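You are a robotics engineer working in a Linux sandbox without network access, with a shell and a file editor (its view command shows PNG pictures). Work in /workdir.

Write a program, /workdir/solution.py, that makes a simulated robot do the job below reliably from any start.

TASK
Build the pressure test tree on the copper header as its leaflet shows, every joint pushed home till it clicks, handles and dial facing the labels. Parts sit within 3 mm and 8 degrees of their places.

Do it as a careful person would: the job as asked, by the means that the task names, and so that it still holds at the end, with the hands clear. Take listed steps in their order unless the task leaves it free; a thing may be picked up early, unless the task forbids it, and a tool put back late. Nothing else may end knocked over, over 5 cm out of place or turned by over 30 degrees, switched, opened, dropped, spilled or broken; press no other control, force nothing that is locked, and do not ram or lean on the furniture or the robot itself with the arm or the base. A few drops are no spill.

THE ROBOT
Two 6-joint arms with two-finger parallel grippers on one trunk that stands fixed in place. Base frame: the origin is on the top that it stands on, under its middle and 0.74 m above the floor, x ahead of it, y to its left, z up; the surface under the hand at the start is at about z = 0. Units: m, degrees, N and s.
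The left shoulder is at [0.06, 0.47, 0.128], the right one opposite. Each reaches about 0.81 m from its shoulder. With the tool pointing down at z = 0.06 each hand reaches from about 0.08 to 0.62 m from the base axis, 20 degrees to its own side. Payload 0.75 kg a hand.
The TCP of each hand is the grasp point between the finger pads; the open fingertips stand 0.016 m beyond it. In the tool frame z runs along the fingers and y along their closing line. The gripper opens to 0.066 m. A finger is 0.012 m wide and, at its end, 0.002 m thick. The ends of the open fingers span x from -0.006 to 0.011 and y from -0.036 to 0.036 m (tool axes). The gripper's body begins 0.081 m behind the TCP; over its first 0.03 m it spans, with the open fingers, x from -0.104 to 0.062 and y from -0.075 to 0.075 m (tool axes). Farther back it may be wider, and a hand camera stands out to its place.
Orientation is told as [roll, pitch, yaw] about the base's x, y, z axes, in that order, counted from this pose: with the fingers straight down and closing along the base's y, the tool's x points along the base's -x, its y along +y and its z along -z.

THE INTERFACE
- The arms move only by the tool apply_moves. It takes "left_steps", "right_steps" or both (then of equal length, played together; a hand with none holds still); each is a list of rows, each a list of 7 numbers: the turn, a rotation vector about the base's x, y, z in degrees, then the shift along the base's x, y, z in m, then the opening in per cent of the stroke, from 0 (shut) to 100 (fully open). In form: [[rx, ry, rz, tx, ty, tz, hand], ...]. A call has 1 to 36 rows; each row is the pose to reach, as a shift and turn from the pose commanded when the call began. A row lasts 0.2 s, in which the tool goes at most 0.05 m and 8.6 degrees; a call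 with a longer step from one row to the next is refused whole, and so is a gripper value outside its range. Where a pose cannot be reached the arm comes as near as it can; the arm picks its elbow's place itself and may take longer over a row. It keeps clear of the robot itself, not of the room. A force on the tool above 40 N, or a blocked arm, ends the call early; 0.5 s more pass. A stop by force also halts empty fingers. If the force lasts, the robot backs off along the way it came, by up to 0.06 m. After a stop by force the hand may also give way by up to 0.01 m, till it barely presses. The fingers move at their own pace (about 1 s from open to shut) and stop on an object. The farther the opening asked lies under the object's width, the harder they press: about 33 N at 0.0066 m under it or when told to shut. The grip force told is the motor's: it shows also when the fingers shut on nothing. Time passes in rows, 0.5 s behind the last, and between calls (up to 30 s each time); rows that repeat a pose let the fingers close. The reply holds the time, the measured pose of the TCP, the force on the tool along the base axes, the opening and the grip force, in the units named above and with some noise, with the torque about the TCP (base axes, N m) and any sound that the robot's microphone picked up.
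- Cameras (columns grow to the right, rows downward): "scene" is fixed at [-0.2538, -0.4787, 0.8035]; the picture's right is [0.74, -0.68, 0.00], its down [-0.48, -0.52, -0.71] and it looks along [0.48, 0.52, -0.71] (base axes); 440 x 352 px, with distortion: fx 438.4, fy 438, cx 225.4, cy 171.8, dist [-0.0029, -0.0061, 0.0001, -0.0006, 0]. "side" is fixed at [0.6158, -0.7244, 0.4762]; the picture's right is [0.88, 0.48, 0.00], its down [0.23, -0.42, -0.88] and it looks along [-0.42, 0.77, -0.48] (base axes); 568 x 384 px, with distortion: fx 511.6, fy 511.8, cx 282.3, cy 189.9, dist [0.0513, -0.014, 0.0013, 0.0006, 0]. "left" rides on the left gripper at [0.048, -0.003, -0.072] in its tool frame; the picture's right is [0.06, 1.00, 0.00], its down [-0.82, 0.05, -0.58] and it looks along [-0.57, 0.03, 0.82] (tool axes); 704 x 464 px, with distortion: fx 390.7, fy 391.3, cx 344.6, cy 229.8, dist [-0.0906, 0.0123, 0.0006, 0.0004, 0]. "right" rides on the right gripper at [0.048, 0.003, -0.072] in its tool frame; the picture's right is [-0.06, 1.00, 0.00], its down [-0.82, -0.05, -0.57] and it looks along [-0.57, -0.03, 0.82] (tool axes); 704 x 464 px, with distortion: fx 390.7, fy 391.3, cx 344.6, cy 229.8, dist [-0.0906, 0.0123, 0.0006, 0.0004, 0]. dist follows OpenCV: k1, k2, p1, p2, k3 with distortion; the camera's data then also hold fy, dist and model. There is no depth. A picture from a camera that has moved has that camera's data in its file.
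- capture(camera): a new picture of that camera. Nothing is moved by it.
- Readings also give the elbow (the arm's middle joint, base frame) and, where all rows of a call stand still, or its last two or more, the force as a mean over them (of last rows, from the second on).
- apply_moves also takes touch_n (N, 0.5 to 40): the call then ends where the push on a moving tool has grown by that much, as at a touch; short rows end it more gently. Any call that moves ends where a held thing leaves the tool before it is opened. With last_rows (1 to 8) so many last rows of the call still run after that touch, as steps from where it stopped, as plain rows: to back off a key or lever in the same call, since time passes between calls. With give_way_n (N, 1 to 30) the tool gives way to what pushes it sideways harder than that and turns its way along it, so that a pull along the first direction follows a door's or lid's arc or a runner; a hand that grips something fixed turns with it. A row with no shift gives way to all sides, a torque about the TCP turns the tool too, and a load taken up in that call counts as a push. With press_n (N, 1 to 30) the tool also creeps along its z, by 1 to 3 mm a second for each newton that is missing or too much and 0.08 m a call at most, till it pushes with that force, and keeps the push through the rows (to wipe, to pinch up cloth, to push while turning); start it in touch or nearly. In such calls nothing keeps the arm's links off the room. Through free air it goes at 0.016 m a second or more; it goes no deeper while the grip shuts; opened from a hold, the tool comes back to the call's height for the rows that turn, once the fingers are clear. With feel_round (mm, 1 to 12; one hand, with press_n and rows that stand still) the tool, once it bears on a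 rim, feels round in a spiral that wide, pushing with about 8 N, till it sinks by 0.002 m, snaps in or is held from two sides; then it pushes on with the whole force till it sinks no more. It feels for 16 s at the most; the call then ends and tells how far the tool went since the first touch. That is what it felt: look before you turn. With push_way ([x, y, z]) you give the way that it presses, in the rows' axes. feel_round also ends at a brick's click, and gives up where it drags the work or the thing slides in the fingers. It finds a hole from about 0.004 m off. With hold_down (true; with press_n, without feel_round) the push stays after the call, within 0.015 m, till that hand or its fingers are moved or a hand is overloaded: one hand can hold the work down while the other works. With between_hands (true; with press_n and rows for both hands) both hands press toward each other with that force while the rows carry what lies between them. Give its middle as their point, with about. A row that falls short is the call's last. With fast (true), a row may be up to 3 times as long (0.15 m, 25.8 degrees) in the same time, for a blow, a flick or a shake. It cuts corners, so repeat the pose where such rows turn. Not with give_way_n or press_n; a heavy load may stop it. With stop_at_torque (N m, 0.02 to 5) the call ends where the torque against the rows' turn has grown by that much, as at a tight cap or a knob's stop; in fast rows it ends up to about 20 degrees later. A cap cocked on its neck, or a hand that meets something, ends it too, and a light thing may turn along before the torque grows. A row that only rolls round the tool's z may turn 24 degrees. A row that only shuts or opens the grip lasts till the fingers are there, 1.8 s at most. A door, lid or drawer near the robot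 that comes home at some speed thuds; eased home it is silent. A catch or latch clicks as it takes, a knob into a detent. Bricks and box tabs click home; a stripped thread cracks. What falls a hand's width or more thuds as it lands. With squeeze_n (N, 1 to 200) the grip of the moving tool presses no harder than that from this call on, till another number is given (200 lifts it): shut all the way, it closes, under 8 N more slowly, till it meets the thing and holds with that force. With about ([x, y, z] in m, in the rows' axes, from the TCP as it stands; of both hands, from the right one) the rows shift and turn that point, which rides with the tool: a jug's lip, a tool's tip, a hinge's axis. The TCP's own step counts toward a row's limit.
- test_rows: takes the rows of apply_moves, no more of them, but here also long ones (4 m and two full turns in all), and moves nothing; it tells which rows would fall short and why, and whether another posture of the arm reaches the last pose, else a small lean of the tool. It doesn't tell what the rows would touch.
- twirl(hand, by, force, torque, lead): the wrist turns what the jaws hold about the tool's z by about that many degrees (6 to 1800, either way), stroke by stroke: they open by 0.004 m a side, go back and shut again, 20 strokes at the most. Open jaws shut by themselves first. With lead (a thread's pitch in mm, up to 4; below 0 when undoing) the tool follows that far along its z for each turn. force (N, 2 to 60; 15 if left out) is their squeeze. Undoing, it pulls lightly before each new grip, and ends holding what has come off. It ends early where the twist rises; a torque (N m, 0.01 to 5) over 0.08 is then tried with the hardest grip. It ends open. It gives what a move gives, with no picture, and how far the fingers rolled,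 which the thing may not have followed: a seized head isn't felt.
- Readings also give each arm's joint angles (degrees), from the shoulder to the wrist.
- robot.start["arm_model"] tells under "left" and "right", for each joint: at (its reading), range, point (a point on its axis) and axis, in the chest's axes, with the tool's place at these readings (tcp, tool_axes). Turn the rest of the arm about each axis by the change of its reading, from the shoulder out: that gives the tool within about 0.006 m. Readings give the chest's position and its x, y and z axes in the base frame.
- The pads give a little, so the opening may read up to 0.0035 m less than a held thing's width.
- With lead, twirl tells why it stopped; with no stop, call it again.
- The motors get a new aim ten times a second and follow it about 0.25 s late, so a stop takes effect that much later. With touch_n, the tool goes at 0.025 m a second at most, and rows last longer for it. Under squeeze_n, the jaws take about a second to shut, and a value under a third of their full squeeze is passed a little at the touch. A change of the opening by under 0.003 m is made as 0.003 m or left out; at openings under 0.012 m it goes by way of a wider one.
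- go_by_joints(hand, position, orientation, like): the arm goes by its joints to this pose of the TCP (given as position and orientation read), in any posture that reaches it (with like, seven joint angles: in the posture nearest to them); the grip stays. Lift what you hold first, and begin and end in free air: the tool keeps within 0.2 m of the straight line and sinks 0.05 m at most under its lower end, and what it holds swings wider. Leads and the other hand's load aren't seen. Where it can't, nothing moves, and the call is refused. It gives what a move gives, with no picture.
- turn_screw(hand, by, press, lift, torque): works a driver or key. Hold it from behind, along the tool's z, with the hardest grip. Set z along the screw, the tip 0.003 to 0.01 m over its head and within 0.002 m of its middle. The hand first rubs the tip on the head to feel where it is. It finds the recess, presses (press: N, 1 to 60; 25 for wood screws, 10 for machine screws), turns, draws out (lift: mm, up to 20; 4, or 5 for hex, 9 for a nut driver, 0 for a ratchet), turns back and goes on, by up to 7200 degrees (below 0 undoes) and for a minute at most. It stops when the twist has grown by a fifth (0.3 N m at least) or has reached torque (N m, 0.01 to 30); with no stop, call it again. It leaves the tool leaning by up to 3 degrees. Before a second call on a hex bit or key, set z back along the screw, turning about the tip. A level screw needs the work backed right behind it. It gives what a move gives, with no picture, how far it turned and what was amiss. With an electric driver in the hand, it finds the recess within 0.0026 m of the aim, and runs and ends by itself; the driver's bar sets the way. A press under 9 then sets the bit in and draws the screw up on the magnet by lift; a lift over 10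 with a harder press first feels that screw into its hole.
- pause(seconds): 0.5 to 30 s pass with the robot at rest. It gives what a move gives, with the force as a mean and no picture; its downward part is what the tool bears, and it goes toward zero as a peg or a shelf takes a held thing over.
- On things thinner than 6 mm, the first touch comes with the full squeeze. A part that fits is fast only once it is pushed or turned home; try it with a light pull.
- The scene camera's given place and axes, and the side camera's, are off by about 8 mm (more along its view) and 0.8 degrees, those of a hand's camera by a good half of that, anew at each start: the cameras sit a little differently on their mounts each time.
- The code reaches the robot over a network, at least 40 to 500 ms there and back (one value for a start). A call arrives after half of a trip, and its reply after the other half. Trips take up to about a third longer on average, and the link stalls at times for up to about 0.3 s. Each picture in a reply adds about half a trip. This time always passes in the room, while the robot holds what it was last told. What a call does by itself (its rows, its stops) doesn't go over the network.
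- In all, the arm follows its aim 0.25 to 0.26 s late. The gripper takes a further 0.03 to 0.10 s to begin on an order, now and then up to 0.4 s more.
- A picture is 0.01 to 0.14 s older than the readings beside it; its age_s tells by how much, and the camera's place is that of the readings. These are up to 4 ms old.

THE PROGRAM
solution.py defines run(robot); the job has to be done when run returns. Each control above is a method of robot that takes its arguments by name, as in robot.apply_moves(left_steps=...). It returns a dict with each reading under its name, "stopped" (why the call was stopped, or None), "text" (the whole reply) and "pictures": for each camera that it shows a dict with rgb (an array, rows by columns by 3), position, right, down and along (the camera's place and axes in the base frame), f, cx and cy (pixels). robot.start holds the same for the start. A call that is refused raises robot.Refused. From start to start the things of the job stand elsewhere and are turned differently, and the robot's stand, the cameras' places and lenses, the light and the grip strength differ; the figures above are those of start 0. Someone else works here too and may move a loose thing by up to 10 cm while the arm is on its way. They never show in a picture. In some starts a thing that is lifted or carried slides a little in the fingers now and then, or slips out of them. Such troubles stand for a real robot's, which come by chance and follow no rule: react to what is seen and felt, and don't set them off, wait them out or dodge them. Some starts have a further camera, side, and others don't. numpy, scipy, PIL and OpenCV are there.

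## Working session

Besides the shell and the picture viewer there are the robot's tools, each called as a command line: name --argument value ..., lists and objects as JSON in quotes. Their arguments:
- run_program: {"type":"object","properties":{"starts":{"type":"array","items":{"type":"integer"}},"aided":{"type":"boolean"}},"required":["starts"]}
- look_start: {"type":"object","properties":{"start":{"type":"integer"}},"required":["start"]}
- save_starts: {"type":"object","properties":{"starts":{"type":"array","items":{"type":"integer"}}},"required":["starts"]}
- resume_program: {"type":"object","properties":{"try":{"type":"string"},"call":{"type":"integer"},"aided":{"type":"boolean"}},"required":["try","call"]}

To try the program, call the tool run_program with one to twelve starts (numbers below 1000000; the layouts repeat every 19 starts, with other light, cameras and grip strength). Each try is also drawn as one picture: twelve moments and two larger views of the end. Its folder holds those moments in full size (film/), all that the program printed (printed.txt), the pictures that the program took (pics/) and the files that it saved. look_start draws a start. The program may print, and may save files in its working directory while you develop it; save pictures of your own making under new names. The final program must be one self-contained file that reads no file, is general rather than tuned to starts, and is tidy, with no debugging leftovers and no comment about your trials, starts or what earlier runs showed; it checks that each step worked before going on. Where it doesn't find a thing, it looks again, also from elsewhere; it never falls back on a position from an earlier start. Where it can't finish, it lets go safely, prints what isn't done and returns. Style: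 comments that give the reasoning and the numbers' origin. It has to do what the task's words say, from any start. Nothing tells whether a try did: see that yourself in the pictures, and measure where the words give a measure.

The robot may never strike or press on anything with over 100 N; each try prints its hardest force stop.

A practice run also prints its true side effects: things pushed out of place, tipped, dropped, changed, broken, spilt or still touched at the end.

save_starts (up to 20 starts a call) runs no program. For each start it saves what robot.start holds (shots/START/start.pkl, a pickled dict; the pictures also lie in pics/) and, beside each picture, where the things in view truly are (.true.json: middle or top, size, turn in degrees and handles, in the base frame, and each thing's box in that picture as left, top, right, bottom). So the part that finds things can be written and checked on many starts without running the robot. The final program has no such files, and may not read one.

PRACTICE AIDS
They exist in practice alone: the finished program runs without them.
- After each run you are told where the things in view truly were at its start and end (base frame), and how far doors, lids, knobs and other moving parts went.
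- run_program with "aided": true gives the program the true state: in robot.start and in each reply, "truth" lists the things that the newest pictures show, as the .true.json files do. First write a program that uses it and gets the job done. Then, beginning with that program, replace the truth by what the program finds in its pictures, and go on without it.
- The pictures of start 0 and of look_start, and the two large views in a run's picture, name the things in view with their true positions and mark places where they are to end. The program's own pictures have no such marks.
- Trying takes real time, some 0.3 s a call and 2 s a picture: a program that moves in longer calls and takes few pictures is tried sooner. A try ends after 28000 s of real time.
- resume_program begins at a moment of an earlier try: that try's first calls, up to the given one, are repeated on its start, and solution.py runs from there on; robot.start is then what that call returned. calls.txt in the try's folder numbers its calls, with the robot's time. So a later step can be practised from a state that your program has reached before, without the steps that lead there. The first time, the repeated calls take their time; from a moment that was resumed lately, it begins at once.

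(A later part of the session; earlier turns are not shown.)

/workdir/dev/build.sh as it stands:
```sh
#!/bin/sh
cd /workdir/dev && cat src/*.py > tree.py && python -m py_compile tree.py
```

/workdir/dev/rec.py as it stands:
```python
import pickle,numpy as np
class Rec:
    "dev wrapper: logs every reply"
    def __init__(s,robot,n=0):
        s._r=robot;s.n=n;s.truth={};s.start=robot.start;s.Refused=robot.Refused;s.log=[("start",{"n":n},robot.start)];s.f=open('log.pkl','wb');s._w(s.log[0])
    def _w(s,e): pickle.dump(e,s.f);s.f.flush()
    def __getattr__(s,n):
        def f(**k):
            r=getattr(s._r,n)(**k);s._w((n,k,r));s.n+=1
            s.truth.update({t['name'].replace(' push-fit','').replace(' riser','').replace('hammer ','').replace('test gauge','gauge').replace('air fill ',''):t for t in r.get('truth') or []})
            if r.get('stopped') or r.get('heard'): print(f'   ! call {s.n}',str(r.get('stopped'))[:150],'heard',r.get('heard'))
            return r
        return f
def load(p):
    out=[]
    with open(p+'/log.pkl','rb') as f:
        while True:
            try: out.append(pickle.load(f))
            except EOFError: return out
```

```bash
cd /workdir && sed -n 1,250p dev/src/80_work.py
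```

```text
# ---------------------------------------------------------------------------------------------------------- the job

FACING = 3 * DEG                                    # of the 8 allowed; the push may turn a part by 2 more
RIM = JOINT_DEPTH * MM                              # how high over its place a part is as it meets its socket
ENTERED = RIM - 4.5 * MM                            # any lower, it is past the socket's chamfer
# A valve's proper end meets the seal 13 mm over its place and clicks from 6 mm; its other end just slides on.
SLID_ON = 4 * MM
NEARLY = 4 * MM                                     # a part that bears this near its seal will not tip when let go
DRAG = 20 * MM
TIGHT = 2.5                                         # a pick costs this much with about two clearances at their least


def grip_height(held):
    """The height on a held part's axis that lies between the pads."""
    return (inv(held) @ [GRIP_SPOT, 0, 6 * MM, 1])[Z]


def note(*words):  # DEV
    pass  # DEV
# DEV
# DEV
class Job(Bench):
    def place(self, part):
        """Where the part belongs."""
        return self.header @ shift(0, SOCKET_SIDE[part.stack] * SOCKET_SPACING * MM, part.kind.mouth - RIM)

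    def yaw(self, part):
        turned = inv(self.header) @ part.pose
        return np.arctan2(turned[Y, X], turned[X, X])

    def height(self, part):
        return (part.pose - self.place(part))[Z, 3]

    def in_socket(self, part):
        return (part.pose is not None and norm((part.pose - self.place(part))[:2, 3]) < 6 * MM
                and abs(self.height(part)) < ENTERED and part.pose[Z, Z] > np.cos(13 * DEG))

    # ---- measuring

    def sight(self, views, part, guess, turns, shifts):
        """How well close pictures show the part about where it is guessed, and its pose there, or None."""
        others = self.scenery(part)
        pose, _, found, length = fit_outline(views, part.shape, guess, trust(guess, turns, shifts, part.kind.middle),
                                             others, (10, 8, 6, 4, 3, 3))
        score = found * np.sqrt(match(views, part.shape, pose, others)[0]) * (length > 15)
        note("  sight", part.name, travel(guess, pose), found, length, score)
        return score, pose if score > 0.3 else None

    def check_bench(self, view, part):
        """Measures a loose part anew, and those beside it: someone may have moved them."""
        for other in self.parts:
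            if (other is not part and other.pose is not None and not other.seated and view.shows(other.middle())
                    and norm(other.middle() - part.middle()) < 0.1
                    and match([view], other.shape, other.pose, self.scenery(other))[1] > 0.6):
                _, pose = self.sight([view], other, other.pose, 2 * DEG, 2 * MM)
                other.pose = other.pose if pose is None else pose
        part.lose()
        _, part.pose = self.sight([view], part, part.last_pose, 3 * DEG, np.array([4, 4, 2]) * MM)

    def check_socket(self, view, part):
        """Measures a part that should stand in its socket. Its height was felt, and shows poorly from above."""
        part.lose()
        _, part.pose = self.sight([view], part, part.last_pose, np.array([2, 2, 12]) * DEG, np.array([2, 2, 0.7]) * MM)
        part.seated = self.in_socket(part)
        if part.pose is not None:  # DEV
            note("  socket", (part.pose - self.place(part))[:3, 3] / MM, self.yaw(part) / DEG, np.arccos(part.pose[Z, Z]) / DEG)

    def in_hand(self, view, part, guess):
        """The held part's pose in the tool, as far as the picture shows it.

        The pads keep it centred, but let it slide and swing between them: by 15 degrees if it catches on a rim.
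        """
        to_camera, others, spot = inv(view.arm.mount), view.staged(self.scenery(part)), grip_height(guess)
        pivot = shift(*carry(guess, [[0, 0, spot]])[0])

        def staging(pose):
            return [(part.shape, to_camera @ pose), *others]

        def fit(start, again=2):
            weight = trust(start, np.array([4, 7, 4]) * DEG, np.array([4, 0.7, 4]) * MM, spot)
            weight[2, :] = weight[:, 2] = 0
            weight[2, 2] = (10 * DEG) ** -2
            pose, _, found, length = fit_outline([view], part.shape, start, weight, (), (12, 9, 6, 4, 3, 3), staging)
            if again and abs(travel(start, pose)[Y]) > 2.5 * DEG:   # one fit gets only part of the way
                return fit(pose, again - 1)
            score = found * np.sqrt(view.colour_match(staging(pose))[0]) * (length > 25)
            return score * length, score, pose

        def moved(swings, slides):
            return [fit(pivot @ turn(Y, swing * DEG) @ inv(pivot) @ guess @ shift(z=slide * MM))
                    for swing, slide in product(swings, slides)]

        kept, fits = fit(guess), moved([0], (-14, -7, 7, 14)) + moved((-22, -11, 11, 22), [0])
        if max(kept, *fits, key=first)[1] < 0.45:
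            fits += moved((-40, -20, 20, 40), (-10, 0, 10))
        # A part seldom moves in the fingers, so it takes a clearly longer match of outlines to say that it has.
        best = max(fits, key=first)
        _, score, pose = best if best[0] > 1.15 * kept[0] else kept
        note("  in hand", travel(guess, pose), score)
        return pose if score > 0.28 else guess

    def view_socket(self, part):
        """The part's pose in its socket, or None. Pictures from several sides show how high it stands."""
        place, views = self.place(part), []
        for arm in sorted(self.arms, key=lambda arm: norm((arm.tool - place)[:3, 3])):
            if len(views) < 3:
                views += self.look_around(arm, carry(place, on_axis(15, part.kind.length / MM)), 4)
        guesses = [shift(z=height) @ place @ turn(Z, yaw) for yaw in (around(30) if part.kind.keyed else [0])
                   for height in ([0] if part.home else np.arange(0, RIM, 6 * MM))]
        if not views:
            return None
        guesses.sort(key=lambda guess: -match(views, part.shape, guess, self.scenery(part))[0])
        return max((self.sight(views, part, guess, np.array([4, 4, 15]) * DEG, np.array([3, 3, 5]) * MM)
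                    for guess in guesses[:6]), key=first)[1]

    def find_in_socket(self, part):
        part.pose = self.view_socket(part)
        part.seated = self.in_socket(part)
        if part.seated and part.kind is VALVE and self.height(part) < SLID_ON:
            part.pose, part.seated, part.either_end = part.pose @ VALVE.end_for_end, False, False

    def search(self, part):
        """Looks for a part with new pictures: where it last was, then all over the bench, then from nearer by."""
        last, rounds = part.last_pose, [(BENCH, (0.24, 0.36), 18), (BENCH, (0.18, 0.26), 30)]
        if last is not None:
            rounds.insert(0, (BENCH[norm((BENCH - part.middle(last))[:, :2], axis=1) < 0.17], (0.24, 0.33), 6))
        for points, distances, most in rounds:
            if last is not None and norm((last - self.place(part))[:2, 3]) < 30 * MM and last[Z, 3] > 30 * MM:
                self.find_in_socket(part)
            if part.pose is None:
                self.find_parts(self.survey(points, distances, most), [part])
                if part.kind is VALVE and part.pose is not None and last is not None:
                    if part.pose[:3, Z] @ last[:3, Z] < 0:      # its ends look alike: they are told as before
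                        part.pose = part.pose @ VALVE.end_for_end
            if part.pose is not None:
                return
        raise Stuck(f"the {part.name} was not found")

    # ---- handling

    def back_off(self, arm, opening, tool):
        """Lets go and draws back along the fingers, to the stand-off from this pose."""
        arm.set_opening(opening)
        arm.close_in(tool @ shift(z=-STAND_OFF), -tool[:3, Z], (40,), tries=1, watch=False)

    def lift(self, arm, height):
        arm.close_in(shift(z=height) @ arm.tool, UP, (20,), tries=1, watch=False)

    def draw_out(self, arm, part, depth, opening):
        """Draws the held part up out of a hole, or lets go of it if it jams; tells whether it came.

        The shoulder starts late, by its play, which tilts the tool, and a part jams at 2 degrees. So each step aims
        only 4 mm above where the tool has got to.
        """
        start = arm.tool
        for _ in range(25):
            risen = (arm.tool - start)[Z, 3]
            if risen > depth:
                return True
            if arm.close_in(shift(z=risen + 4 * MM) @ start, UP, (), tries=1):
                break
            note("  drawn", travel(start, arm.tool), arm.reading("wrist_force"))
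        part.lose()
        self.back_off(arm, opening, arm.tool)
        return False

    def take(self, part, pick, measure):
        """Comes to the part, measuring it twice on the way, and shuts the fingers on it; tells whether they hold it."""
        arm, planned, spot = pick.arm, pick.pose @ pick.grasp, [[0, 0, pick.grasp[Z, 3]]]
        arm.set_opening(STROKE)
        if not self.go(arm, arm.joints_for(planned @ shift(z=-STAND_OFF))):
            part.missed.append(planned)
            return False
        for short, stations, tries in ((30 * MM, (14,), 1), (0, (19, 11, 6, 3), 4)):
            measure(arm.look(), part)
            if part.pose is None:
                break
            if not part.kind.keyed:
                part.pose = part.pose @ turn(Z, -gap(pick.pose, part.pose)[Z])
            # The tool keeps the planned turn, for which its clearances were reckoned.
            moved = (carry(part.pose, spot) - carry(pick.pose, spot))[0]
            if norm(moved) > 7 * MM or norm(gap(pick.pose, part.pose)[:3]) > 12 * DEG:
                break
            arm.set_opening(pick.opening)
            if arm.close_in(shift(*moved) @ planned @ shift(z=-short), planned[:3, Z], stations, tries):
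                part.bumps += 1
                note("  touched", arm.reading("wrist_force"), travel(shift(*moved) @ planned, arm.tool))
                break
        else:
            note("  at grasp", travel(shift(*moved) @ planned, arm.tool), arm.reading("wrist_force"))
            arm.set_opening(0)
            note("  grip", arm.opening / MM, pick.width / MM)
            if abs(arm.opening + 1.7 * MM - pick.width) < 4 * MM:       # the pads give by about 1.7 mm
                return True
        part.missed.append(planned)
        self.back_off(arm, max(arm.asked_opening, pick.opening), planned)
        return False

    def pick_up(self, part, pick):
        """Takes the part off the bench; gives its pose in the tool, or None."""
        note("pick", part.name, pick.arm.hand, pick.cost, pick.grasp[:3, 3] / MM, np.arccos(-pick.grasp[Z, Z]) / DEG, pick.arm.joints_for(pick.pose @ pick.grasp) / DEG)
        part.pose = pick.pose
        if not self.take(part, pick, self.check_bench):
            return None
        held, depth = inv(pick.arm.tool) @ part.pose, RIM * (abs(part.pose[Z, Z]) > 0.9)
        if depth and not self.draw_out(pick.arm, part, depth, pick.opening):
            return None
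        self.lift(pick.arm, LIFT - depth)
        return shift(y=-carry(held, [[0, 0, grip_height(held)]])[0, Y]) @ held     # the fingers have centred it

    def plan(self, part, pose, early=False):
        """The best pick that leads straight to the socket, and the best of any: in the part's turn, or early."""
        pose = flattened(pose) if part.kind is GAUGE else pose
        built = [] if early else [other for other in self.parts[:self.parts.index(part)] if not other.home]
        stacks = [(other.shape, self.place(other), False, 0) for other in built]
        picks = [plan_pick(arm, part, pose, self.place(part), self.obstacles(arm, part, *built) + stacks)
                 for arm in self.arms]
        return [best_of(column) for column in zip(*picks)]

    def think_again(self, part, deed):
        """No plan was found. The part may have been measured wrong, so it is looked for anew, twice at most."""
        part.dead_ends += 1
        if part.dead_ends > 2:
            raise Stuck(f"no hand can {deed} the {part.name}")
        note("THINK AGAIN", deed)
        part.lose()

    def touch(self, part, point, stroke):
        """Cost, tool pose and arm of the best way to make a stroke with the shut fingertips."""
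        plans = [(*plan_touch(arm, part, point, stroke, self.obstacles(arm, part)), arm) for arm in self.arms]
        return min(plans, key=first)

    def drag(self, part):
        """Draws a part that no hand can get round a little way into the open, with the shut fingertips on its top."""
        skin, others, options = carry(part.pose, part.shape.skin), self.scenery(part), []
        spots = carry(part.pose, np.outer([0.2, 0.5, 0.8], UP) * part.kind.length) + UP * 0.1
        spots[:, Z] -= [part.shape.cast(spot, -part.pose[Z:Z + 1, :3])[0][0] for spot in carry(inv(part.pose), spots)]
        for strokes, stroke in product((1, 2.5), turn(Z, around(45))[:, :3, X] * DRAG):
            free = all(shape.distance(carry(inv(pose), skin + stroke)).min() > 0 for shape, pose in others)
            pick = free and self.plan(part, shift(*strokes * stroke) @ part.pose, early=True)[1]
            for spot in spots[np.isfinite(spots[:, Z])] if pick else ():
                cost, tool, arm = self.touch(part, spot, stroke)
                options.append((pick.cost + cost + strokes + norm(spot - part.middle()) / DRAG, tool, arm, stroke))
        cost, tool, arm, stroke = min(options, key=first, default=[np.inf] * 4)
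        if cost == np.inf:
            return self.think_again(part, "get at")
        note("drag", arm.hand, cost, stroke / MM, np.arccos(-tool[Z, Z]) / DEG)
        part.missed.append(tool)
        arm.set_opening(0)
        if self.go(arm, arm.joints_for(shift(z=LIFT) @ tool)):
```

```bash
cd /workdir && sed -n 250,490p dev/src/80_work.py
```

```text
        if self.go(arm, arm.joints_for(shift(z=LIFT) @ tool)):
            arm.close_in(tool, -UP, (28, 18, 10, 4))
            arm.play(np.zeros((4, 6)), press_n=3, push_way=[0, 0, -1])
            note("  on top", travel(tool, arm.tool), arm.reading("wrist_force"))
            arm.play(np.outer(np.linspace(0.1, 1, 10), np.r_[0, 0, 0, 1.2 * stroke]), press_n=2, push_way=[0, 0, -1])
            note("  dragged", travel(tool, arm.tool), arm.reading("wrist_force"))
            self.lift(arm, LIFT)
            part.lose()

    def set_aside(self, part):
        """Moves a part into the open beforehand, if the stacks that come before it would bar the way to it."""
        for _ in range(6):
            if part.pose is None:
                self.search(part)
            later = self.plan(part, part.pose)[1]
            if later and later.cost < TIGHT:
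                return
            now = self.plan(part, part.pose, early=True)[1]
            if later and (not now or later.cost < now.cost + 1):
                return
            if not now:
                self.drag(part)
            elif (held := self.pick_up(part, now)) is not None:
                self.lay_down(part, now, self.in_hand(now.arm.look(), part, held))

    def bring(self, part):
        """Picks the part up and sets it loosely into its socket, or else down where that can be done from."""
        direct, any_pick = self.plan(part, part.pose)
        pick = direct or any_pick
        if pick is None or part.bumps >= 3 and abs(part.pose[Z, Z]) < 0.7:      # it lies against something unseen
            part.bumps = 0
            return self.drag(part)
        arm, held, seat, tries = pick.arm, self.pick_up(part, pick), None, 0
        if held is None:
            return
        for _ in range(10):
            if not arm.holding or tries == 3:       # more would only drag at the stack
                break
            seen = self.in_hand(arm.look(), part, held)
            moved, held = travel(held, seen), seen
            part.pose = arm.tool @ held
            if seat is None or norm(moved[:3]) > 6 * DEG or norm(moved[3:]) > 6 * MM:
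                seat = plan_seat(arm, part, held, pick.opening, self.place(part), self.obstacles(arm, part))
                if seat is None:
                    break
                if not self.carry_to(arm, part, held, shift(z=LIFT) @ seat):
                    seat = None
                continue
            bears = self.insert(arm, part, held, seat)
            height, tries = self.height(part), tries + 1
            if not arm.holding:
                break
            if part.kind is VALVE and height < SLID_ON and not bears:
                note("reversed")
                part.either_end, held, seat = False, held @ VALVE.end_for_end, None
            elif bears and height < part.kind.play + NEARLY and self.in_socket(part):
                part.pose = shift(z=height - part.kind.play) @ seat if part.kind is VALVE else seat
                self.back_off(arm, pick.opening, arm.tool)
                arm.set_opening(STROKE)
                return self.check_socket(arm.look(), part)
            if not self.draw_out(arm, part, RIM - height, pick.opening):
                return
            self.lift(arm, LIFT + part.kind.play - max(RIM, height))
        self.lay_down(part, pick, held)

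    def carry_to(self, arm, part, held, pose):
        return self.move(arm, arm.joints_for(pose @ inv(held)), carry(held, part.shape.skin[::3]), [part])

    def insert(self, arm, part, held, seat):
        """Lowers the held part into its socket in small steps, short of the click; tells whether it came to bear."""
        home, felt = shift(z=-part.kind.play) @ seat @ inv(held), False
        arm.close_in(shift(z=RIM + 2 * MM) @ home, -UP, (16, 10, 6, 3))
        bearing = 4.5 + np.clip(arm.load, 0, 3)                     # the joints' friction reads as up to 3 N
        log = [travel(home, arm.tool)[3:] / MM, arm.load]  # DEV
        for _ in range(20):
            part.pose = arm.tool @ held
            height = self.height(part)
            if height < (SLID_ON if part.kind is VALVE else -5 * MM) or not arm.holding or self.link.clicked:
                break
            if arm.load < bearing:
                arm.close_in(shift(z=height - (3.5 if height > 6 * MM else 2) * MM) @ home, -UP, (), tries=1)
            elif part.kind.play + NEARLY < height < RIM + 8 * MM and not felt:      # on the rim, or cocked in the mouth
                arm.play(np.zeros((3, 6)), press_n=6, feel_round=5 if height > ENTERED else 2, push_way=[0, 0, -1])
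                felt = True
                log.append("felt")  # DEV
            else:
                break
            log.append("%.1f/%.0f" % (travel(home, arm.tool)[5] / MM, arm.load))  # DEV
        note("  insert", *log, travel(home, arm.tool), arm.reading("wrist_force"))
        return arm.load >= bearing or self.link.clicked

    def lay_down(self, part, pick, held):
        """Lays the held part on a free spot, if possible on one from which a hand can take it to its socket.

        Failing that, it goes back to where it was taken from.
        """
        arm, opening, choices = pick.arm, pick.opening, []
        poses = rest_choices(arm, part, held, opening, self.obstacles(arm, part), self.random) if arm.holding else []
        for pose in poses[:40]:
            direct, any_pick = self.plan(part, pose)
            choices.append((direct.cost if direct else 10 + (any_pick.cost if any_pick else 10), pose))
            if len(choices) >= 4 and min(choices, key=first)[0] < 0.2 * len(choices):      # ever less choosy
                break
        note("  spots", *(cost for cost, _ in choices))
        for _, pose in [*sorted(choices, key=first)[:5], (0, pick.pose @ pick.grasp @ held)]:
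            if arm.holding and self.carry_to(arm, part, held, shift(z=LIFT) @ pose):
                arm.close_in(shift(z=-3 * MM) @ pose @ inv(held), -UP, (32, 20, 11, 5))     # till it touches
                note("laid", part.middle(pose) / MM, travel(pose, arm.tool @ held), arm.reading("wrist_force"))
                part.pose = arm.tool @ held
                part.lose()                                         # it may roll
                return self.back_off(arm, opening, arm.tool)
        if arm.holding:
            raise Stuck(f"the {part.name} could not be laid down")
        part.pose, part.either_end = arm.tool @ held, part.kind is VALVE
        part.lose(fallen=True)
        print(f"The {part.name} slipped out of the fingers.")

    def twist(self, part):
        """Turns a seated part toward the labels, by as much as one grip allows."""
        pose = self.place(part) @ turn(Z, self.yaw(part))
        pose = shift(*(part.middle() - part.middle(pose))) @ pose               # upright, where its middle is now
        plans = [plan_twist(arm, part, pose, -self.yaw(part), self.obstacles(arm, part)) for arm in self.arms]
        pick = best_of(pick for pick, _ in plans)
        if pick is None:
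            return self.think_again(part, "turn")
        arm, angle = pick.arm, plans[self.arms.index(pick.arm)][1]
        note("twist", part.name, arm.hand, pick.cost, angle / DEG, pick.grasp[:3, 3] / MM, np.arccos(-pick.grasp[Z, Z]) / DEG)
        if not self.take(part, pick, self.check_socket):
            return
        if part.kind is VALVE:                      # round, so the fingers do not square it
            angle -= gap(pick.pose, part.pose)[Z]
        else:                                       # squared by the fingers, it slides down to its seal
            part.pose = shift(z=part.kind.play) @ self.place(part) @ turn(Z, gap(self.place(part), pick.pose)[Z])
        start, axis = arm.tool, self.place(part)
        arc = axis @ turn(Z, np.linspace(0, angle, 30)) @ inv(axis) @ start
        arm.follow(arm.joints_for(arc), 6 * MM)
        for _ in range(3):
            short = travel(arm.tool, arc[-1])[Z]
            if abs(short) > 0.7 * DEG:
                arm.ramp(travel(arm.tool, axis @ turn(Z, short) @ inv(axis) @ arm.tool))
        note("  twisted", travel(arc[-1], arm.tool), arm.reading("wrist_force"))
        part.pose = part.pose @ turn(Z, angle)
        self.back_off(arm, pick.opening, arm.tool)
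        arm.set_opening(STROKE)
        self.check_socket(arm.look(), part)

    def press(self, part):
        """Pushes a seated part home with the shut fingertips, after a last look at how it faces."""
        end = [[0, 0, part.kind.length]]
        top = carry(shift(z=self.height(part)) @ self.place(part), end)[0]
        stroke = max(self.height(part), part.kind.play) + part.kind.hollow
        _, tool, arm = self.touch(part, top, -UP * stroke)
        if tool is None:
            return self.think_again(part, "press")
        note("press", arm.hand, np.arccos(-tool[Z, Z]) / DEG)
        part.missed.append(tool)
        arm.set_opening(STROKE)
        if not self.go(arm, arm.joints_for(shift(z=LIFT) @ tool)):
            return
        self.check_socket(arm.look(), part)
        if not part.seated or part.kind.keyed and abs(self.yaw(part)) > FACING + DEG:
            return
        # A loose part may lean by 5 degrees. The fingers go to where its top is, and then bring that onto the axis.
        tool = shift(*(carry(part.pose, end)[0] - top)) @ tool
        arm.set_opening(0)
        arm.close_in(shift(z=2 * MM - 0.6 * part.kind.hollow) @ tool, -UP, (28, 18, 10, 4))
        note("  over top", travel(tool, arm.tool), arm.reading("wrist_force"))
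        part.home = arm.push_down(FINGERTIP - UP * part.kind.hollow / 2, top, min(10 * part.pushes, 30))
        part.pushes += 1
        self.lift(arm, LIFT + stroke)
        if part.home:
            part.pose = self.place(part) @ turn(Z, self.yaw(part))
        else:
            part.lose()

    def square_up(self, valve):
        """Push fits swivel, so setting a part into a valve may have turned it: it is measured again and turned back.

        This comes before that part is pushed home, after which the two would only turn together.
        """
        for _ in range(4):
            known, valve.pose = valve.pose, self.view_socket(valve)
            if not self.in_socket(valve):
                valve.pose = known
            elif abs(self.yaw(valve)) < FACING + 1.5 * DEG:
                return
            else:
                self.twist(valve)
            valve.pose, valve.seated = valve.last_pose if valve.pose is None else valve.pose, True
        print(f"The {valve.name} could not be seen to face the labels.")

    def fit(self, part):
        """Goes on with a part, always by what was last seen of it, till it has clicked home."""
        self.link.clicked = False
        for _ in range(30):
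            if part.home:
                return
            if part.pose is None:
                self.search(part)
            elif not part.seated:
                self.bring(part)
            elif part.kind.keyed and abs(self.yaw(part)) > FACING:
                self.twist(part)
            else:
                for valve in self.parts:
                    if valve.kind is VALVE and valve.home and valve.stack == part.stack:
                        self.square_up(valve)
                self.press(part)
        raise Stuck(f"the {part.name} would not go home")

    def prepare(self):
        views = self.calibrate()
        self.find_fixtures(views)
        self.find_parts(views, self.parts)
        self.centre_block()

    def let_go(self, arm):
        """Lowers whatever the hand still holds till it touches, lets it go and parks."""
        if arm.holding:
            arm.ramp(np.r_[0, 0, 0, 0, 0, -arm.tool[Z, 3]], touch_n=8)
            self.back_off(arm, min(arm.opening + 12 * MM, STROKE), arm.tool)
        self.park(arm)


def run(robot):
    job = Job(robot)
    try:
        job.prepare()
        for part in job.parts:
            job.set_aside(part)
        for part in job.parts:
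            job.fit(part)
        print("All nine parts have clicked home.")
    except Exception as reason:                     # whatever has ended the job, the hands still let go and leave
        print(f"Stopped: {reason}. Not done: {', '.join(part.name for part in job.parts if not part.home)}.")
    for arm in job.arms:
        job.let_go(arm)
```

```bash
cd /workdir && cat tmp/c1.py tmp/ed.py tmp/c4.py tmp/h1.py tmp/h3.py tmp/h4.py tmp/h5.py tmp/mk_hand.py; ls tmp/hand runs
```

```text
import sys;sys.path.insert(0,'/workdir/dev')
from cleanrun import *
run='032_start116';job=rebuild(run,132,first_reply('033_start116'));p=job.parts[0]
for lo,hi in ((262,276),(277,291)):
    vs=[view(job,run,n) for n in names(run) if lo<int(n[:3])<hi]
    p.pose=None;job.find_parts(vs,[p])
    if p.pose is None: print('none');continue
    print(p.middle()/MM,p.pose[:3,Z],carry(p.pose,p.shape.skin)[:,Z].min()/MM,[k and k.cost for k in job.plan(p,p.pose)])
    for dz in (.5,1,2): print(dz,[k and k.cost for k in job.plan(p,shift(z=dz*MM)@p.pose)])
def sub(f,a,b,n=1):
    p='/workdir/dev/src/'+f;s=open(p).read();assert s.count(a)>=1,(f,a);open(p,'w').write(s.replace(a,b,n))
import sys;sys.path.insert(0,'/workdir/dev')
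from cleanrun import *
def case(run,first,upto,k,bench,hand):
    job=rebuild(run,upto,first_reply(first));p=job.parts[k];a=job.arms[0]
    for q in job.parts[:k]: q.pose=job.place(q)
    for n,o in bench: v=view(job,run,f'{n}_left',o*MM,True);job.check_bench(v,p)
    tool=a.tool_at(v.joints);tool=tool@shift(z=30*MM);held=inv(tool)@p.pose
    held=shift(y=-carry(held, [[0, 0, grip_height(held)]])[0, Y]) @ held
    return job,p,a,held,[lambda close,n=n:view(job,run,f'{n}_left',14.2*MM,close) for n in hand]
CASES=lambda:[case('032_start134','033_start134',110,2,((247,66),(251,31)),(272,274,276,278,296,317)),case('032_start116','033_start116',132,0,((134,66),(138,31)),(159,161,179,181,197))]
sw=lambda h:np.arctan2(h[0,2],-h[2,2])/DEG
if __name__=='__main__':
  ims=[]
  for job,p,a,held0,vs in CASES():
    for close in (True,False)[int(sys.argv[1]):]:
        held=held0
        for mk in vs:
            v=mk(close);held=job.in_hand(v,p,held);P=a.tool_at(v.joints)@held
            print(close,v.call,'swing %.1f ytilt %.1f grip %.1f'%(sw(held),held[1,2]/DEG,grip_height(held)/MM))
            if not close: ims.append(draw(v,[(p.shape,P)],S=1.3)[0:440,350:570])
  ims.append(ims[0]*0);cv2.imwrite('tmp/m.png',np.vstack([np.hstack(ims[:6]),np.hstack(ims[6:12])]))
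"benchmark of in-hand fits"
import sys,os,re,glob;sys.path.insert(0,'/workdir/dev')
from devrun import *
tree.note=lambda *a:None
def cases(pat):
    for f in sorted(glob.glob('/workdir/tmp/hand/*.pkl')):
        for e in pickle.load(open(f,'rb')):
            if not re.search(pat,e['name']): continue
            class U(pickle.Unpickler):
                def persistent_load(s,k): return None if k=='robot' else getattr(tree,k)
            job=U(open(f"/workdir/runs/{e['run']}/ck_{e['n']}.pkl",'rb')).load();fresh(job)
            e['job']=job;e['part']=[q for q in job.parts if q.name==e['name']][0];e['arm']=job.arms[HANDS.index(e['hand'])]
            e['to_true']=shift(.3,round(job.header[1,3]/.05)*.05)@inv(job.header)
            yield e
def errs(e,held,j,t):
    "centre error in the tool's swing direction / closing direction / up, tilt error"
    T=e['to_true']@e['arm'].tool_at(j);P=T@held;p=e['part']
    b=p.shape.bounds.mean(0);c=carry(P,[b])[0]-t['centre']
    y=T[:3,Y];x=np.cross(y,P[:3,Z]);return np.r_[c@x/MM,c@y/MM,c@P[:3,Z]/MM,np.arccos(abs(P[Z,Z]))/DEG-t['tilt']]
def swing(h): return np.arctan2(h[0,2],-h[2,2])/DEG
def bench(pat,methods,verbose=False,npics=2):
    R={k:[] for k in methods}
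    for e in cases(pat):
        if len(e['pics'])<2 or not e['pics'][1][4] or e['pics'][1][4]['tilt']>12: continue
        line=f"{e['run'][4:]:9s}{e['name']:11s} sw {swing(e['held']):6.1f} tilt {e['pics'][1][4]['tilt']}"
        for k,m in methods.items():
            h=e['held'];hs=[]
            for i,pic,j,o,t in e['pics'][:npics]: h=m(e,h,pic,j,o);hs.append(h)
            r=np.r_[errs(e,h,j,t),swing(h)-swing(e['held']),np.arcsin(h[1,2])/DEG,swing(hs[1])-swing(hs[0]),np.arcsin(hs[1][1,2])/DEG-np.arcsin(hs[0][1,2])/DEG];R[k].append(r)
            line+=' | '+' '.join(f'{x:4.1f}' for x in r[:6])
        if verbose: print(line)
    print('            centre: swing-dir, y, axis; tilt err; dswing; ytilt; repeat swing, ytilt')
    for k,r in R.items():
        r=np.array(r);print(f'{k:10s}',len(r),'mean',r.mean(0).round(2),'\n              sd  ',r.std(0).round(2))
    return R
prior=lambda e,h,pic,j,o:h
cur=lambda e,h,pic,j,o:e['job'].in_hand(View(e['arm'],pic,j,o,True),e['part'],h)
full=lambda e,h,pic,j,o:e['job'].in_hand(View(e['arm'],pic,j,o,False),e['part'],h)
if __name__=='__main__': bench('pipe',dict(prior=prior,cur=cur,full=full),True)
import sys;sys.path.insert(0,'/workdir/tmp')
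from h1 import *
def tiltfit(pat,m):
    V=[];C=[]
    for e in cases(pat):
        h=e['held']
        for k,(i,pic,j,o,t) in enumerate(e['pics'][:2]):
            h=m(e,h,pic,j,o)
            if t and t['tilt']<12 and k==1:
                T=e['to_true']@e['arm'].tool_at(j);P=T@h;y=T[:3,Y];x=np.cross(y,P[:3,Z]);s=1 if swing(e['held'])<0 else -1
                V.append([-x[2]*s/DEG,-y[2]/DEG,t['tilt']]);C.append(errs(e,h,j,t)[:3]*[s,1,1])
    V=np.array(V);C=np.array(C);b=np.arange(-3,3,.1);E=[np.sqrt(np.mean((np.hypot(V[:,0]-bb,V[:,1])-V[:,2])**2)) for bb in b]
    return f'n {len(V)} top leans away by {b[np.argmin(E)]:.1f} rms {min(E):.2f}; centre mean {C.mean(0).round(2)} sd {C.std(0).round(2)} max {abs(C).max(0).round(1)}'
def with_shape(f,close=False):
    def m(e,h,pic,j,o):
        e['part'].shape=f(e['part'].stack);return e['job'].in_hand(View(e['arm'],pic,j,o,close),e['part'],h)
    return m
def pipe(r=7.95,lo=21.2,hi=22.8,top=72,rr=0):
    return lambda c:Shape().lathe([(6,0,c),(r,0,c),(r,lo,BORE)]+([(r+rr,lo,BORE),(r+rr,hi,BORE)] if rr else [])+[(r,hi,c),(r,top,c),(6,top,c),(6,0)])
if __name__=='__main__':
    print('prior',tiltfit('pipe',prior))
    for kw in (dict(),dict(r=7.87),dict(r=7.87,top=71.5),dict(r=7.87,lo=21.7,hi=23.3),dict(r=7.87,lo=20.7,hi=22.3),dict(r=7.87,rr=.15)):
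        print(kw,tiltfit('pipe',with_shape(pipe(**kw))),flush=True)
import sys;sys.path.insert(0,'/workdir/tmp')
from h1 import *
import importlib.util,inspect,textwrap
src=open('/workdir/tmp/tree_old.py').read();src=src[src.index('    def in_hand('):src.index('    def view_socket(')]
ns=dict(vars(tree));exec(textwrap.dedent(src),ns);old=ns['in_hand']
rng=np.random.default_rng(1)
for pat in sys.argv[1:]:
    R={}
    for e in cases(pat):
        if len(e['pics'])<2: continue
        p=e['part'];close=p.kind is not PIPE;(_,p0,j0,o0,_),(_,p1,j1,o1,_)=e['pics'][:2]
        v0,v1=View(e['arm'],p0,j0,o0,close),View(e['arm'],p1,j1,o1,close)
        ref=old(e['job'],v0,p,e['held']);piv=shift(*carry(ref,[[0,0,grip_height(ref)]])[0])
        for sw in (0,rng.choice([-1,1])*rng.uniform(5,12),rng.choice([-1,1])*rng.uniform(12,28)):
            g=piv@turn(Y,sw*DEG)@inv(piv)@ref@shift(z=rng.normal(0,2)*MM*(sw!=0))
            for k,f in (('new',Job.in_hand),):
                h=f(e['job'],v1,p,g);(sw==0 and norm((h-ref)[:3,3])>3*MM) and print(e['run'],e['n'],travel(ref,h)/np.repeat([DEG,MM],3));R.setdefault((0 if sw==0 else 1 if abs(sw)<12 else 2,k),[]).append(norm((h-ref)[:3,3])/MM)
    for k,r in sorted(R.items()): r=np.array(r);print(pat,k,len(r),'median %.1f'%np.median(r),'>2.5mm',(r>2.5).sum(),'>5',(r>5).sum(),'max %.0f'%r.max(),flush=True)
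import sys;sys.path.insert(0,'/workdir/tmp')
from h1 import *
def kept(sr,st=4):
    def m(e,h,pic,j,o):
        p=e['part'];v=e.setdefault(id(pic),None) or View(e['arm'],pic,j,o,p.kind is not PIPE);e[id(pic)]=v
        to_camera,others,spot=inv(v.arm.mount),v.staged(e['job'].scenery(p)),grip_height(h)
        staging=lambda pose:[(p.shape,to_camera@pose),*others]
        w=trust(h,np.array(sr)*DEG,np.array([st,.7,st])*MM,spot);w[2,:]=w[:,2]=0;w[2,2]=(10*DEG)**-2
        return fit_outline([v],p.shape,h,w,(),(12,9,6,4,3,3),staging)[0]
    return m
for pat in ('pipe','valve','arrestor','gauge','nipple'):
    import io,contextlib
    with contextlib.redirect_stdout(io.StringIO()): R=bench(pat,{'prior':prior,'7':kept((4,7,4)),'2':kept((2,2,2)),'1':kept((1,1,1)),'.5':kept((.5,.5,.5)),'1/1.5':kept((1,1,1),1.5),'.7/1':kept((.7,.7,.7),1)})
    for k,r in R.items(): r=np.array(r);print(pat,f'{k:6s}',len(r),'mean',r.mean(0)[:4].round(2),'rms',np.sqrt((r**2).mean(0))[:4].round(2),'max',abs(r).max(0)[:4].round(1))
"dataset of in-hand pictures: tmp/hand/RUN.pkl"
import sys,os,re,glob,io,contextlib;sys.path.insert(0,'/workdir/dev')
from devrun import *
import devrun
os.makedirs('tmp/hand',exist_ok=True)
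for d in sorted(glob.glob(sys.argv[1])):
    run=os.path.basename(d)
    if not os.path.exists(d+'/log.pkl') or os.path.exists(f'tmp/hand/{run}.pkl'): continue
    L=load(d);txt=open(d+'/log.txt').read();blocks=re.findall(r'== (\w+) ?(.*): call (\d+)',txt);out=[]
    for (op,name,n),(_,_,n2) in zip(blocks,blocks[1:]):
        if op!='bring': continue
        n,n2=int(n),int(n2)
        class U(pickle.Unpickler):
            def persistent_load(s,k): return None if k=='robot' else getattr(tree,k)
        job=U(open(f'{d}/ck_{n}.pkl','rb')).load();fresh(job);p=[q for q in job.parts if q.name==name][0]
        last=[r for _,_,r in L[:n+1] if 'left_position' in r][-1];held=None;pics=[];asked={};trace=[]
        for i in range(n+1,n2+1):
            c,k,r=L[i]
            if 'left_position' in r: last=r;job.link.readings=r
            if c=='apply_moves':
                h=[h for h in HANDS if h+'_steps' in k][0];a=job.arms[HANDS.index(h)];op_=k[h+'_steps'][-1][6]
                if op_==0 and held is None and p.pose is not None and a.opening>EMPTY:
                    held=inv(a.tool)@p.pose;held=shift(y=-carry(held,[[0,0,grip_height(held)]])[0,Y])@held;arm=a
                if held is not None and a is arm:
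                    if op_>0: break
                    trace.append((i,a.tool,a.reading('wrist_force'),'feel_round' in k,r['text'] if 'feel_round' in k else ''))
            if c=='capture':
                a=job.arms[HANDS.index(k['camera'])];pic=r['pictures'][a.hand];j=backward(a.hand,camera_pose(pic)@inv(a.told_mount));o=last[a.hand+'_opening']
                if held is None:
                    if p.pose is not None:
                        with contextlib.redirect_stdout(io.StringIO()): job.check_bench(View(a,pic,j,o,True),p)
                elif o>EMPTY: pics.append((i,pic,j,o,{short(t['name']):t for t in r.get('truth') or []}.get(name)))
        if pics: out.append(dict(run=run,n=n,name=name,hand=arm.hand,held=held,pics=pics,trace=trace,pose=p.pose))
    pickle.dump(out,open(f'tmp/hand/{run}.pkl','wb'));print(run,len(out),flush=True)
runs:
003_start1
004_start1
005_start0
005_start1
006_start0
006_start1
006_start2
006_start5
007_start12
007_start3
007_start7
007_start8
008_start0
009_start0
010_start0
011_start0
012_start0
013_start0
014_start0
015_start0
016_start0
016_start8
017_start20
017_start21
017_start22
017_start23
017_start24
017_start25
017_start26
017_start28
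017_start29
017_start30
017_start31
017_start33
018_start0
019_start0
020_start0
021_start0
022_start20
023_start0
023_start21
024_start21
025_start21
026_start0
026_start24
026_start29
026_start8
027_start1
027_start12
027_start18
027_start2
027_start25
027_start29
027_start3
027_start31
027_start4
027_start6
027_start7
027_start8
028_start29
029_start12
030_start10
030_start11
030_start12
030_start13
030_start14
030_start15
030_start16
030_start17
030_start2
030_start25
030_start5
030_start9
031_start100
031_start101
031_start102
031_start103
031_start104
031_start105
031_start106
031_start107
031_start108
031_start109
031_start110
031_start111
032_start112
032_start113
032_start114
032_start115
032_start116
032_start117
032_start118
032_start131
032_start132
032_start133
032_start134
032_start135
033_start112
033_start116
033_start134

tmp/hand:
030_start10.pkl
030_start11.pkl
030_start12.pkl
030_start13.pkl
030_start14.pkl
030_start15.pkl
030_start16.pkl
030_start17.pkl
030_start2.pkl
030_start25.pkl
030_start5.pkl
030_start9.pkl
033_start112.pkl
033_start116.pkl
033_start134.pkl
```

```bash
cd /workdir && cat dev/wrapper.py dev/devrun.py dev/final.py dev/cleanrun.py; df -h /workdir | tail -1
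```

```text
import sys; sys.path.insert(0,'/workdir/dev')
from devrun import *
def run(robot): quiet(robot)
"dev helpers: logging wrapper and replay"
import sys,pickle,time,numpy as np
from rec import Rec,load
import tree
from tree import *
np.set_printoptions(precision=2,suppress=True,linewidth=170)
def short(n): return n.replace(' push-fit','').replace(' riser','').replace('hammer ','').replace('test gauge','gauge').replace('air fill ','').replace('pressure test tree ','')
def dump(job,views,name='state.pkl'):
    pickle.dump(dict(arms=[(a.offsets,a.mount,a.seen_mount,a.told_mount) for a in job.arms],header=job.header,fixtures={k:v[1] for k,v in job.fixtures.items()},parts=[(p.pose,p.seated,p.home) for p in job.parts],n=len(views)),open(name,'wb'))
def _fmt(w):
    if isinstance(w,np.ndarray) and w.shape==(6,) and abs(w).max()<3.2: w=w/np.repeat([DEG,MM],3)
    if isinstance(w,np.ndarray): return '['+' '.join(f'{x:.1f}' for x in w.ravel())+']'
    return f'{w:.2f}' if isinstance(w,(float,np.floating)) else str(w)
def note(*w): print(*map(_fmt,w),flush=True)
tree.note=note
class Still:
    def __init__(s,start): s.start=start
def restore(job,run):
    st=pickle.load(open(f'/workdir/runs/{run}/state.pkl','rb'))
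    for a,v in zip(job.arms,st['arms']): a.offsets,a.mount,a.seen_mount,a.told_mount=v
    job.header=st['header'];job.fixtures['header']=(HEADER,job.header);job.doubt=0
    return st
def offline(run,limit=None):
    L=load('/workdir/runs/'+run);job=Job(Still(L[0][2]));st=restore(job,run);views=[];last=L[0][2]
    for n,k,r in L[1:]:
        if 'left_position' in r: last=r
        if n=='capture' and k['camera'] in HANDS and len(views)<(limit or st['n']+2):
            a=job.arms[HANDS.index(k['camera'])];p=r['pictures'][a.hand]
            views.append(View(a,p,backward(a.hand,camera_pose(p)@inv(a.told_mount)),last[a.hand+'_opening']));views[-1].rgb=p['rgb']
    for a,v in zip(job.arms,views[:2]): a.blind=cv2.dilate(v.hidden([]).astype('u1'),np.ones((15,15),'u1'))>0
    return job,views[2:],{short(t['name']):t for t in L[0][2].get('truth',[])}
def draw(view,things,ks=None,S=1,im=None):
    import cv2
    im=cv2.resize(view.rgb[:,:,::-1].copy(),None,fx=S,fy=S,interpolation=cv2.INTER_CUBIC) if im is None else im;S=S*view.rgb.shape[1]/view.lens.size[0]
    for k in range(len(things)) if ks is None else ks:
        P,uv,n,m=view.outline(view.staged([things[k]]+things[:k]+things[k+1:]))
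        if not len(P): continue
        off,sc=view.edge_offsets(uv,n,m,3)
        for u,o,c in zip(uv,off,sc): cv2.circle(im,tuple(np.round(((u+.5)*S-.5)*16).astype(int)),12,(0,255,0) if c>0 and abs(o)<1.5 else (255,0,255),-1,cv2.LINE_AA,4)
    return im
# ---- checkpoints for resume_program
_G={id(v):k for k,v in vars(tree).items() if isinstance(v,(Shape,Kind))}
class _P(pickle.Pickler):
    def persistent_id(s,o): return _G.get(id(o)) or ('robot' if isinstance(o,Rec) else None)
def checkpoint(job,tag):
    n=job.link.robot.n;_P(open(f'ck_{n}.pkl','wb')).dump(job);print(f'== {tag}: call {n} t={job.link.readings["time_s"]:.0f} cpu={time.process_time():.0f}',flush=True)
def fresh(job):
    for p,q in zip(job.parts,parts_in_order()):
        p.shape,p.probes=q.shape,q.probes
        for k,v in vars(q).items(): p.__dict__.setdefault(k,v)
def resume(robot,run,n):
    r=Rec(robot,n)
    class U(pickle.Unpickler):
        def persistent_load(s,k): return r if k=='robot' else getattr(tree,k)
    job=U(open(f'/workdir/runs/{run}/ck_{n}.pkl','rb')).load()
    if 'left_position' in robot.start: job.link.readings=robot.start
    fresh(job)
    return job
def true_now(job,name):
    t=job.link.robot.truth.get(name);return t and (t['centre'],t['yaw'],t['tilt'])
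def devloop(robot,frm=None,upto=9):
    for m in ('bring','twist','press','search','drag','square_up'):
        def w(f,m=m):
            def g(s,part,*a):
                checkpoint(s,f'{m} {part.name}');f(s,part,*a);print('   truth',true_now(s,part.name),'seated',part.seated,'home',part.home)
            return g
        setattr(Job,m,w(getattr(Job,m)))
    if frm: job=resume(robot,*frm)
    else: job=Job(Rec(robot))
    try:
        if not frm: job.prepare();checkpoint(job,'prepared');print('header',job.header[:2,3]/MM,'missing',[p.name for p in job.parts if p.pose is None])
        if not any(p.home for p in job.parts):
            for p in job.parts: job.set_aside(p)
        for p in job.parts[:upto]: job.fit(p)
        for p in job.parts[:upto]:
            if p.kind.keyed: print('   yaw',p.name,round(job.yaw(p)/DEG,1),'true',true_now(job,p.name)[1]+90)
    except Stuck as e: print('STUCK',e)
    for a in job.arms: job.let_go(a)
    checkpoint(job,'end');print('home',[p.home for p in job.parts])
# ---- offline work on a checkpoint and the pictures taken after it
def at(run,n,frm=None,to=10**6,close=False):
    class U(pickle.Unpickler):
        def persistent_load(s,k): return None if k=='robot' else getattr(tree,k)
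    job=U(open(f'/workdir/runs/{run}/ck_{n}.pkl','rb')).load();views=[];last=None;truth={};fresh(job)
    L=load('/workdir/runs/'+run);n0=L[0][1].get('n',0)
    for i,(name,k,r) in enumerate(L):
        if i+n0>to: break
        if 'left_position' in r: last=r
        truth.update({short(t['name']):t for t in r.get('truth') or []})
        if name=='capture' and i+n0>(n if frm is None else frm) and k['camera'] in HANDS:
            a=job.arms[HANDS.index(k['camera'])];p=r['pictures'][a.hand]
            views.append(View(a,p,backward(a.hand,camera_pose(p)@inv(a.told_mount)),last[a.hand+"_opening"],close));views[-1].rgb=p["rgb"];views[-1].call=i+n0
    return job,views,truth
def quiet(robot,*a,**k):
    "full log to log.txt, short summary to stdout"
    import contextlib,re,traceback
    with open('log.txt','w') as f,contextlib.redirect_stdout(f):
        try: devloop(robot,*a,**k)
        except Exception: traceback.print_exc(file=f)
    s=open('log.txt').read()
    c=lambda w:len(re.findall(w,s))
    print(' '.join(f'{n}:{c(w)}' for n,w in dict(bring='== bring',search='== search',laid='\nlaid',drag='== drag',twist='== twist',press='== press',felt='felt',rev='reversed',slip='left the tool',nopush='pushed False',touched='touched').items() if c(w)))
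    for l in s.split('\n'):
        if re.search('STUCK|THINK|blocked|limit at|Traceback|Error|missing ..[a-z]|out of reach|was not seen',l): print(l.strip()[:110])
    print(s.strip().split('\n')[-1].count('True'),'home; yaws',re.findall(r'   yaw \S+ ?[a-z]* (\S+) true (\S+)',s))
import sys
out=[l for l in open('/workdir/dev/tree.py') if not l.lstrip().startswith('note(') and not l.rstrip().endswith('# DEV')]
s=''.join(out);compile(s,'x','exec');open(sys.argv[1] if len(sys.argv)>1 else '/workdir/dev/clean.py','w').write(s)
"rebuild views and calibration of a clean (unlogged) run from its pics"
import sys,os,json,glob,pickle,cv2
sys.path.insert(0,'/workdir/dev')
from devrun import *
import tree
def pic(run,name):
    p=json.load(open(f'/workdir/runs/{run}/pics/{name}.json'));p['rgb']=cv2.imread(f'/workdir/runs/{run}/pics/{name}.png')[:,:,::-1].copy();return p
def names(run): return [os.path.basename(f)[:-4] for f in sorted(glob.glob(f'/workdir/runs/{run}/pics/*.png'),key=lambda f:int(os.path.basename(f).split('_')[0]))if not os.path.basename(f).startswith('000')]
def view(job,run,name,opening=STROKE,close=False):
    a=job.arms[HANDS.index(name.split('_')[1])];p=pic(run,name)
    v=View(a,p,backward(a.hand,camera_pose(p)@inv(a.told_mount)),opening,close);v.rgb=p['rgb'];v.call=name;return v
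class _PP(pickle.Pickler):
    def persistent_id(s,o): return devrun._G.get(id(o)) or ('robot' if isinstance(o,Still) else None)
import devrun
def rebuild(run,upto,start):
    f=f'/workdir/tmp/job_{run}.pkl'
    if os.path.exists(f):
        class U(pickle.Unpickler):
            def persistent_load(s,k): return None if k=='robot' else getattr(tree,k)
        job=U(open(f,'rb')).load();fresh(job);return job
    job=Job(Still(start));N=[n for n in names(run) if int(n.split('_')[0])<upto]
    views=[view(job,run,n) for n in N]
    for a,v in zip(job.arms,views[:2]): a.mind_fingers(v)
    views=views[2:]
    print([measure_mount(a,[v for v in views if v.arm is a][:9][-6:]) for a in job.arms])
    for v in views: sight_header(v)
    for _ in range(2):
        h,g=calibrate(job.arms,views)
        for v in views: sight_header(v,h)
    job.header,g=calibrate(job.arms,views);job.fixtures['header'],job.doubt=(HEADER,job.header),0
    print('header',job.header[:2,3]/MM,[sum(v.arm is a for v in g) for a in job.arms])
    job.find_fixtures(views);job.find_parts(views,job.parts);job.centre_block()
    _PP(open(f,'wb')).dump(job);return job
def first_reply(run):
    with open(f'/workdir/runs/{run}/log.pkl','rb') as f: return pickle.load(f)[2]
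/dev/vda        252G  7.2G   74G   9% /
```

```bash
cd /workdir && export OMP_NUM_THREADS=1 OPENBLAS_NUM_THREADS=1 && cp -r dev/src tmp/src_ctx9_start && sh dev/build.sh && time python tmp/c1.py 2>&1 | grep -v sight | tail -20
```

```text
[408.84 283.43   5.56] [-0.01  1.   -0.01] -2.486944104462237 [None, None]
0.5 [None, None]
1 [None, None]
2 [np.float64(1.9300371355166086), np.float64(1.367666455650674)]
[408.78 283.02   5.22] [-0.    1.    0.01] -2.720859849354491 [None, None]
0.5 [None, None]
1 [None, None]
2 [np.float64(1.9972067315250044), np.float64(1.4462056935003442)]
real	0m2.906s
user	0m2.612s
sys	0m0.188s
```

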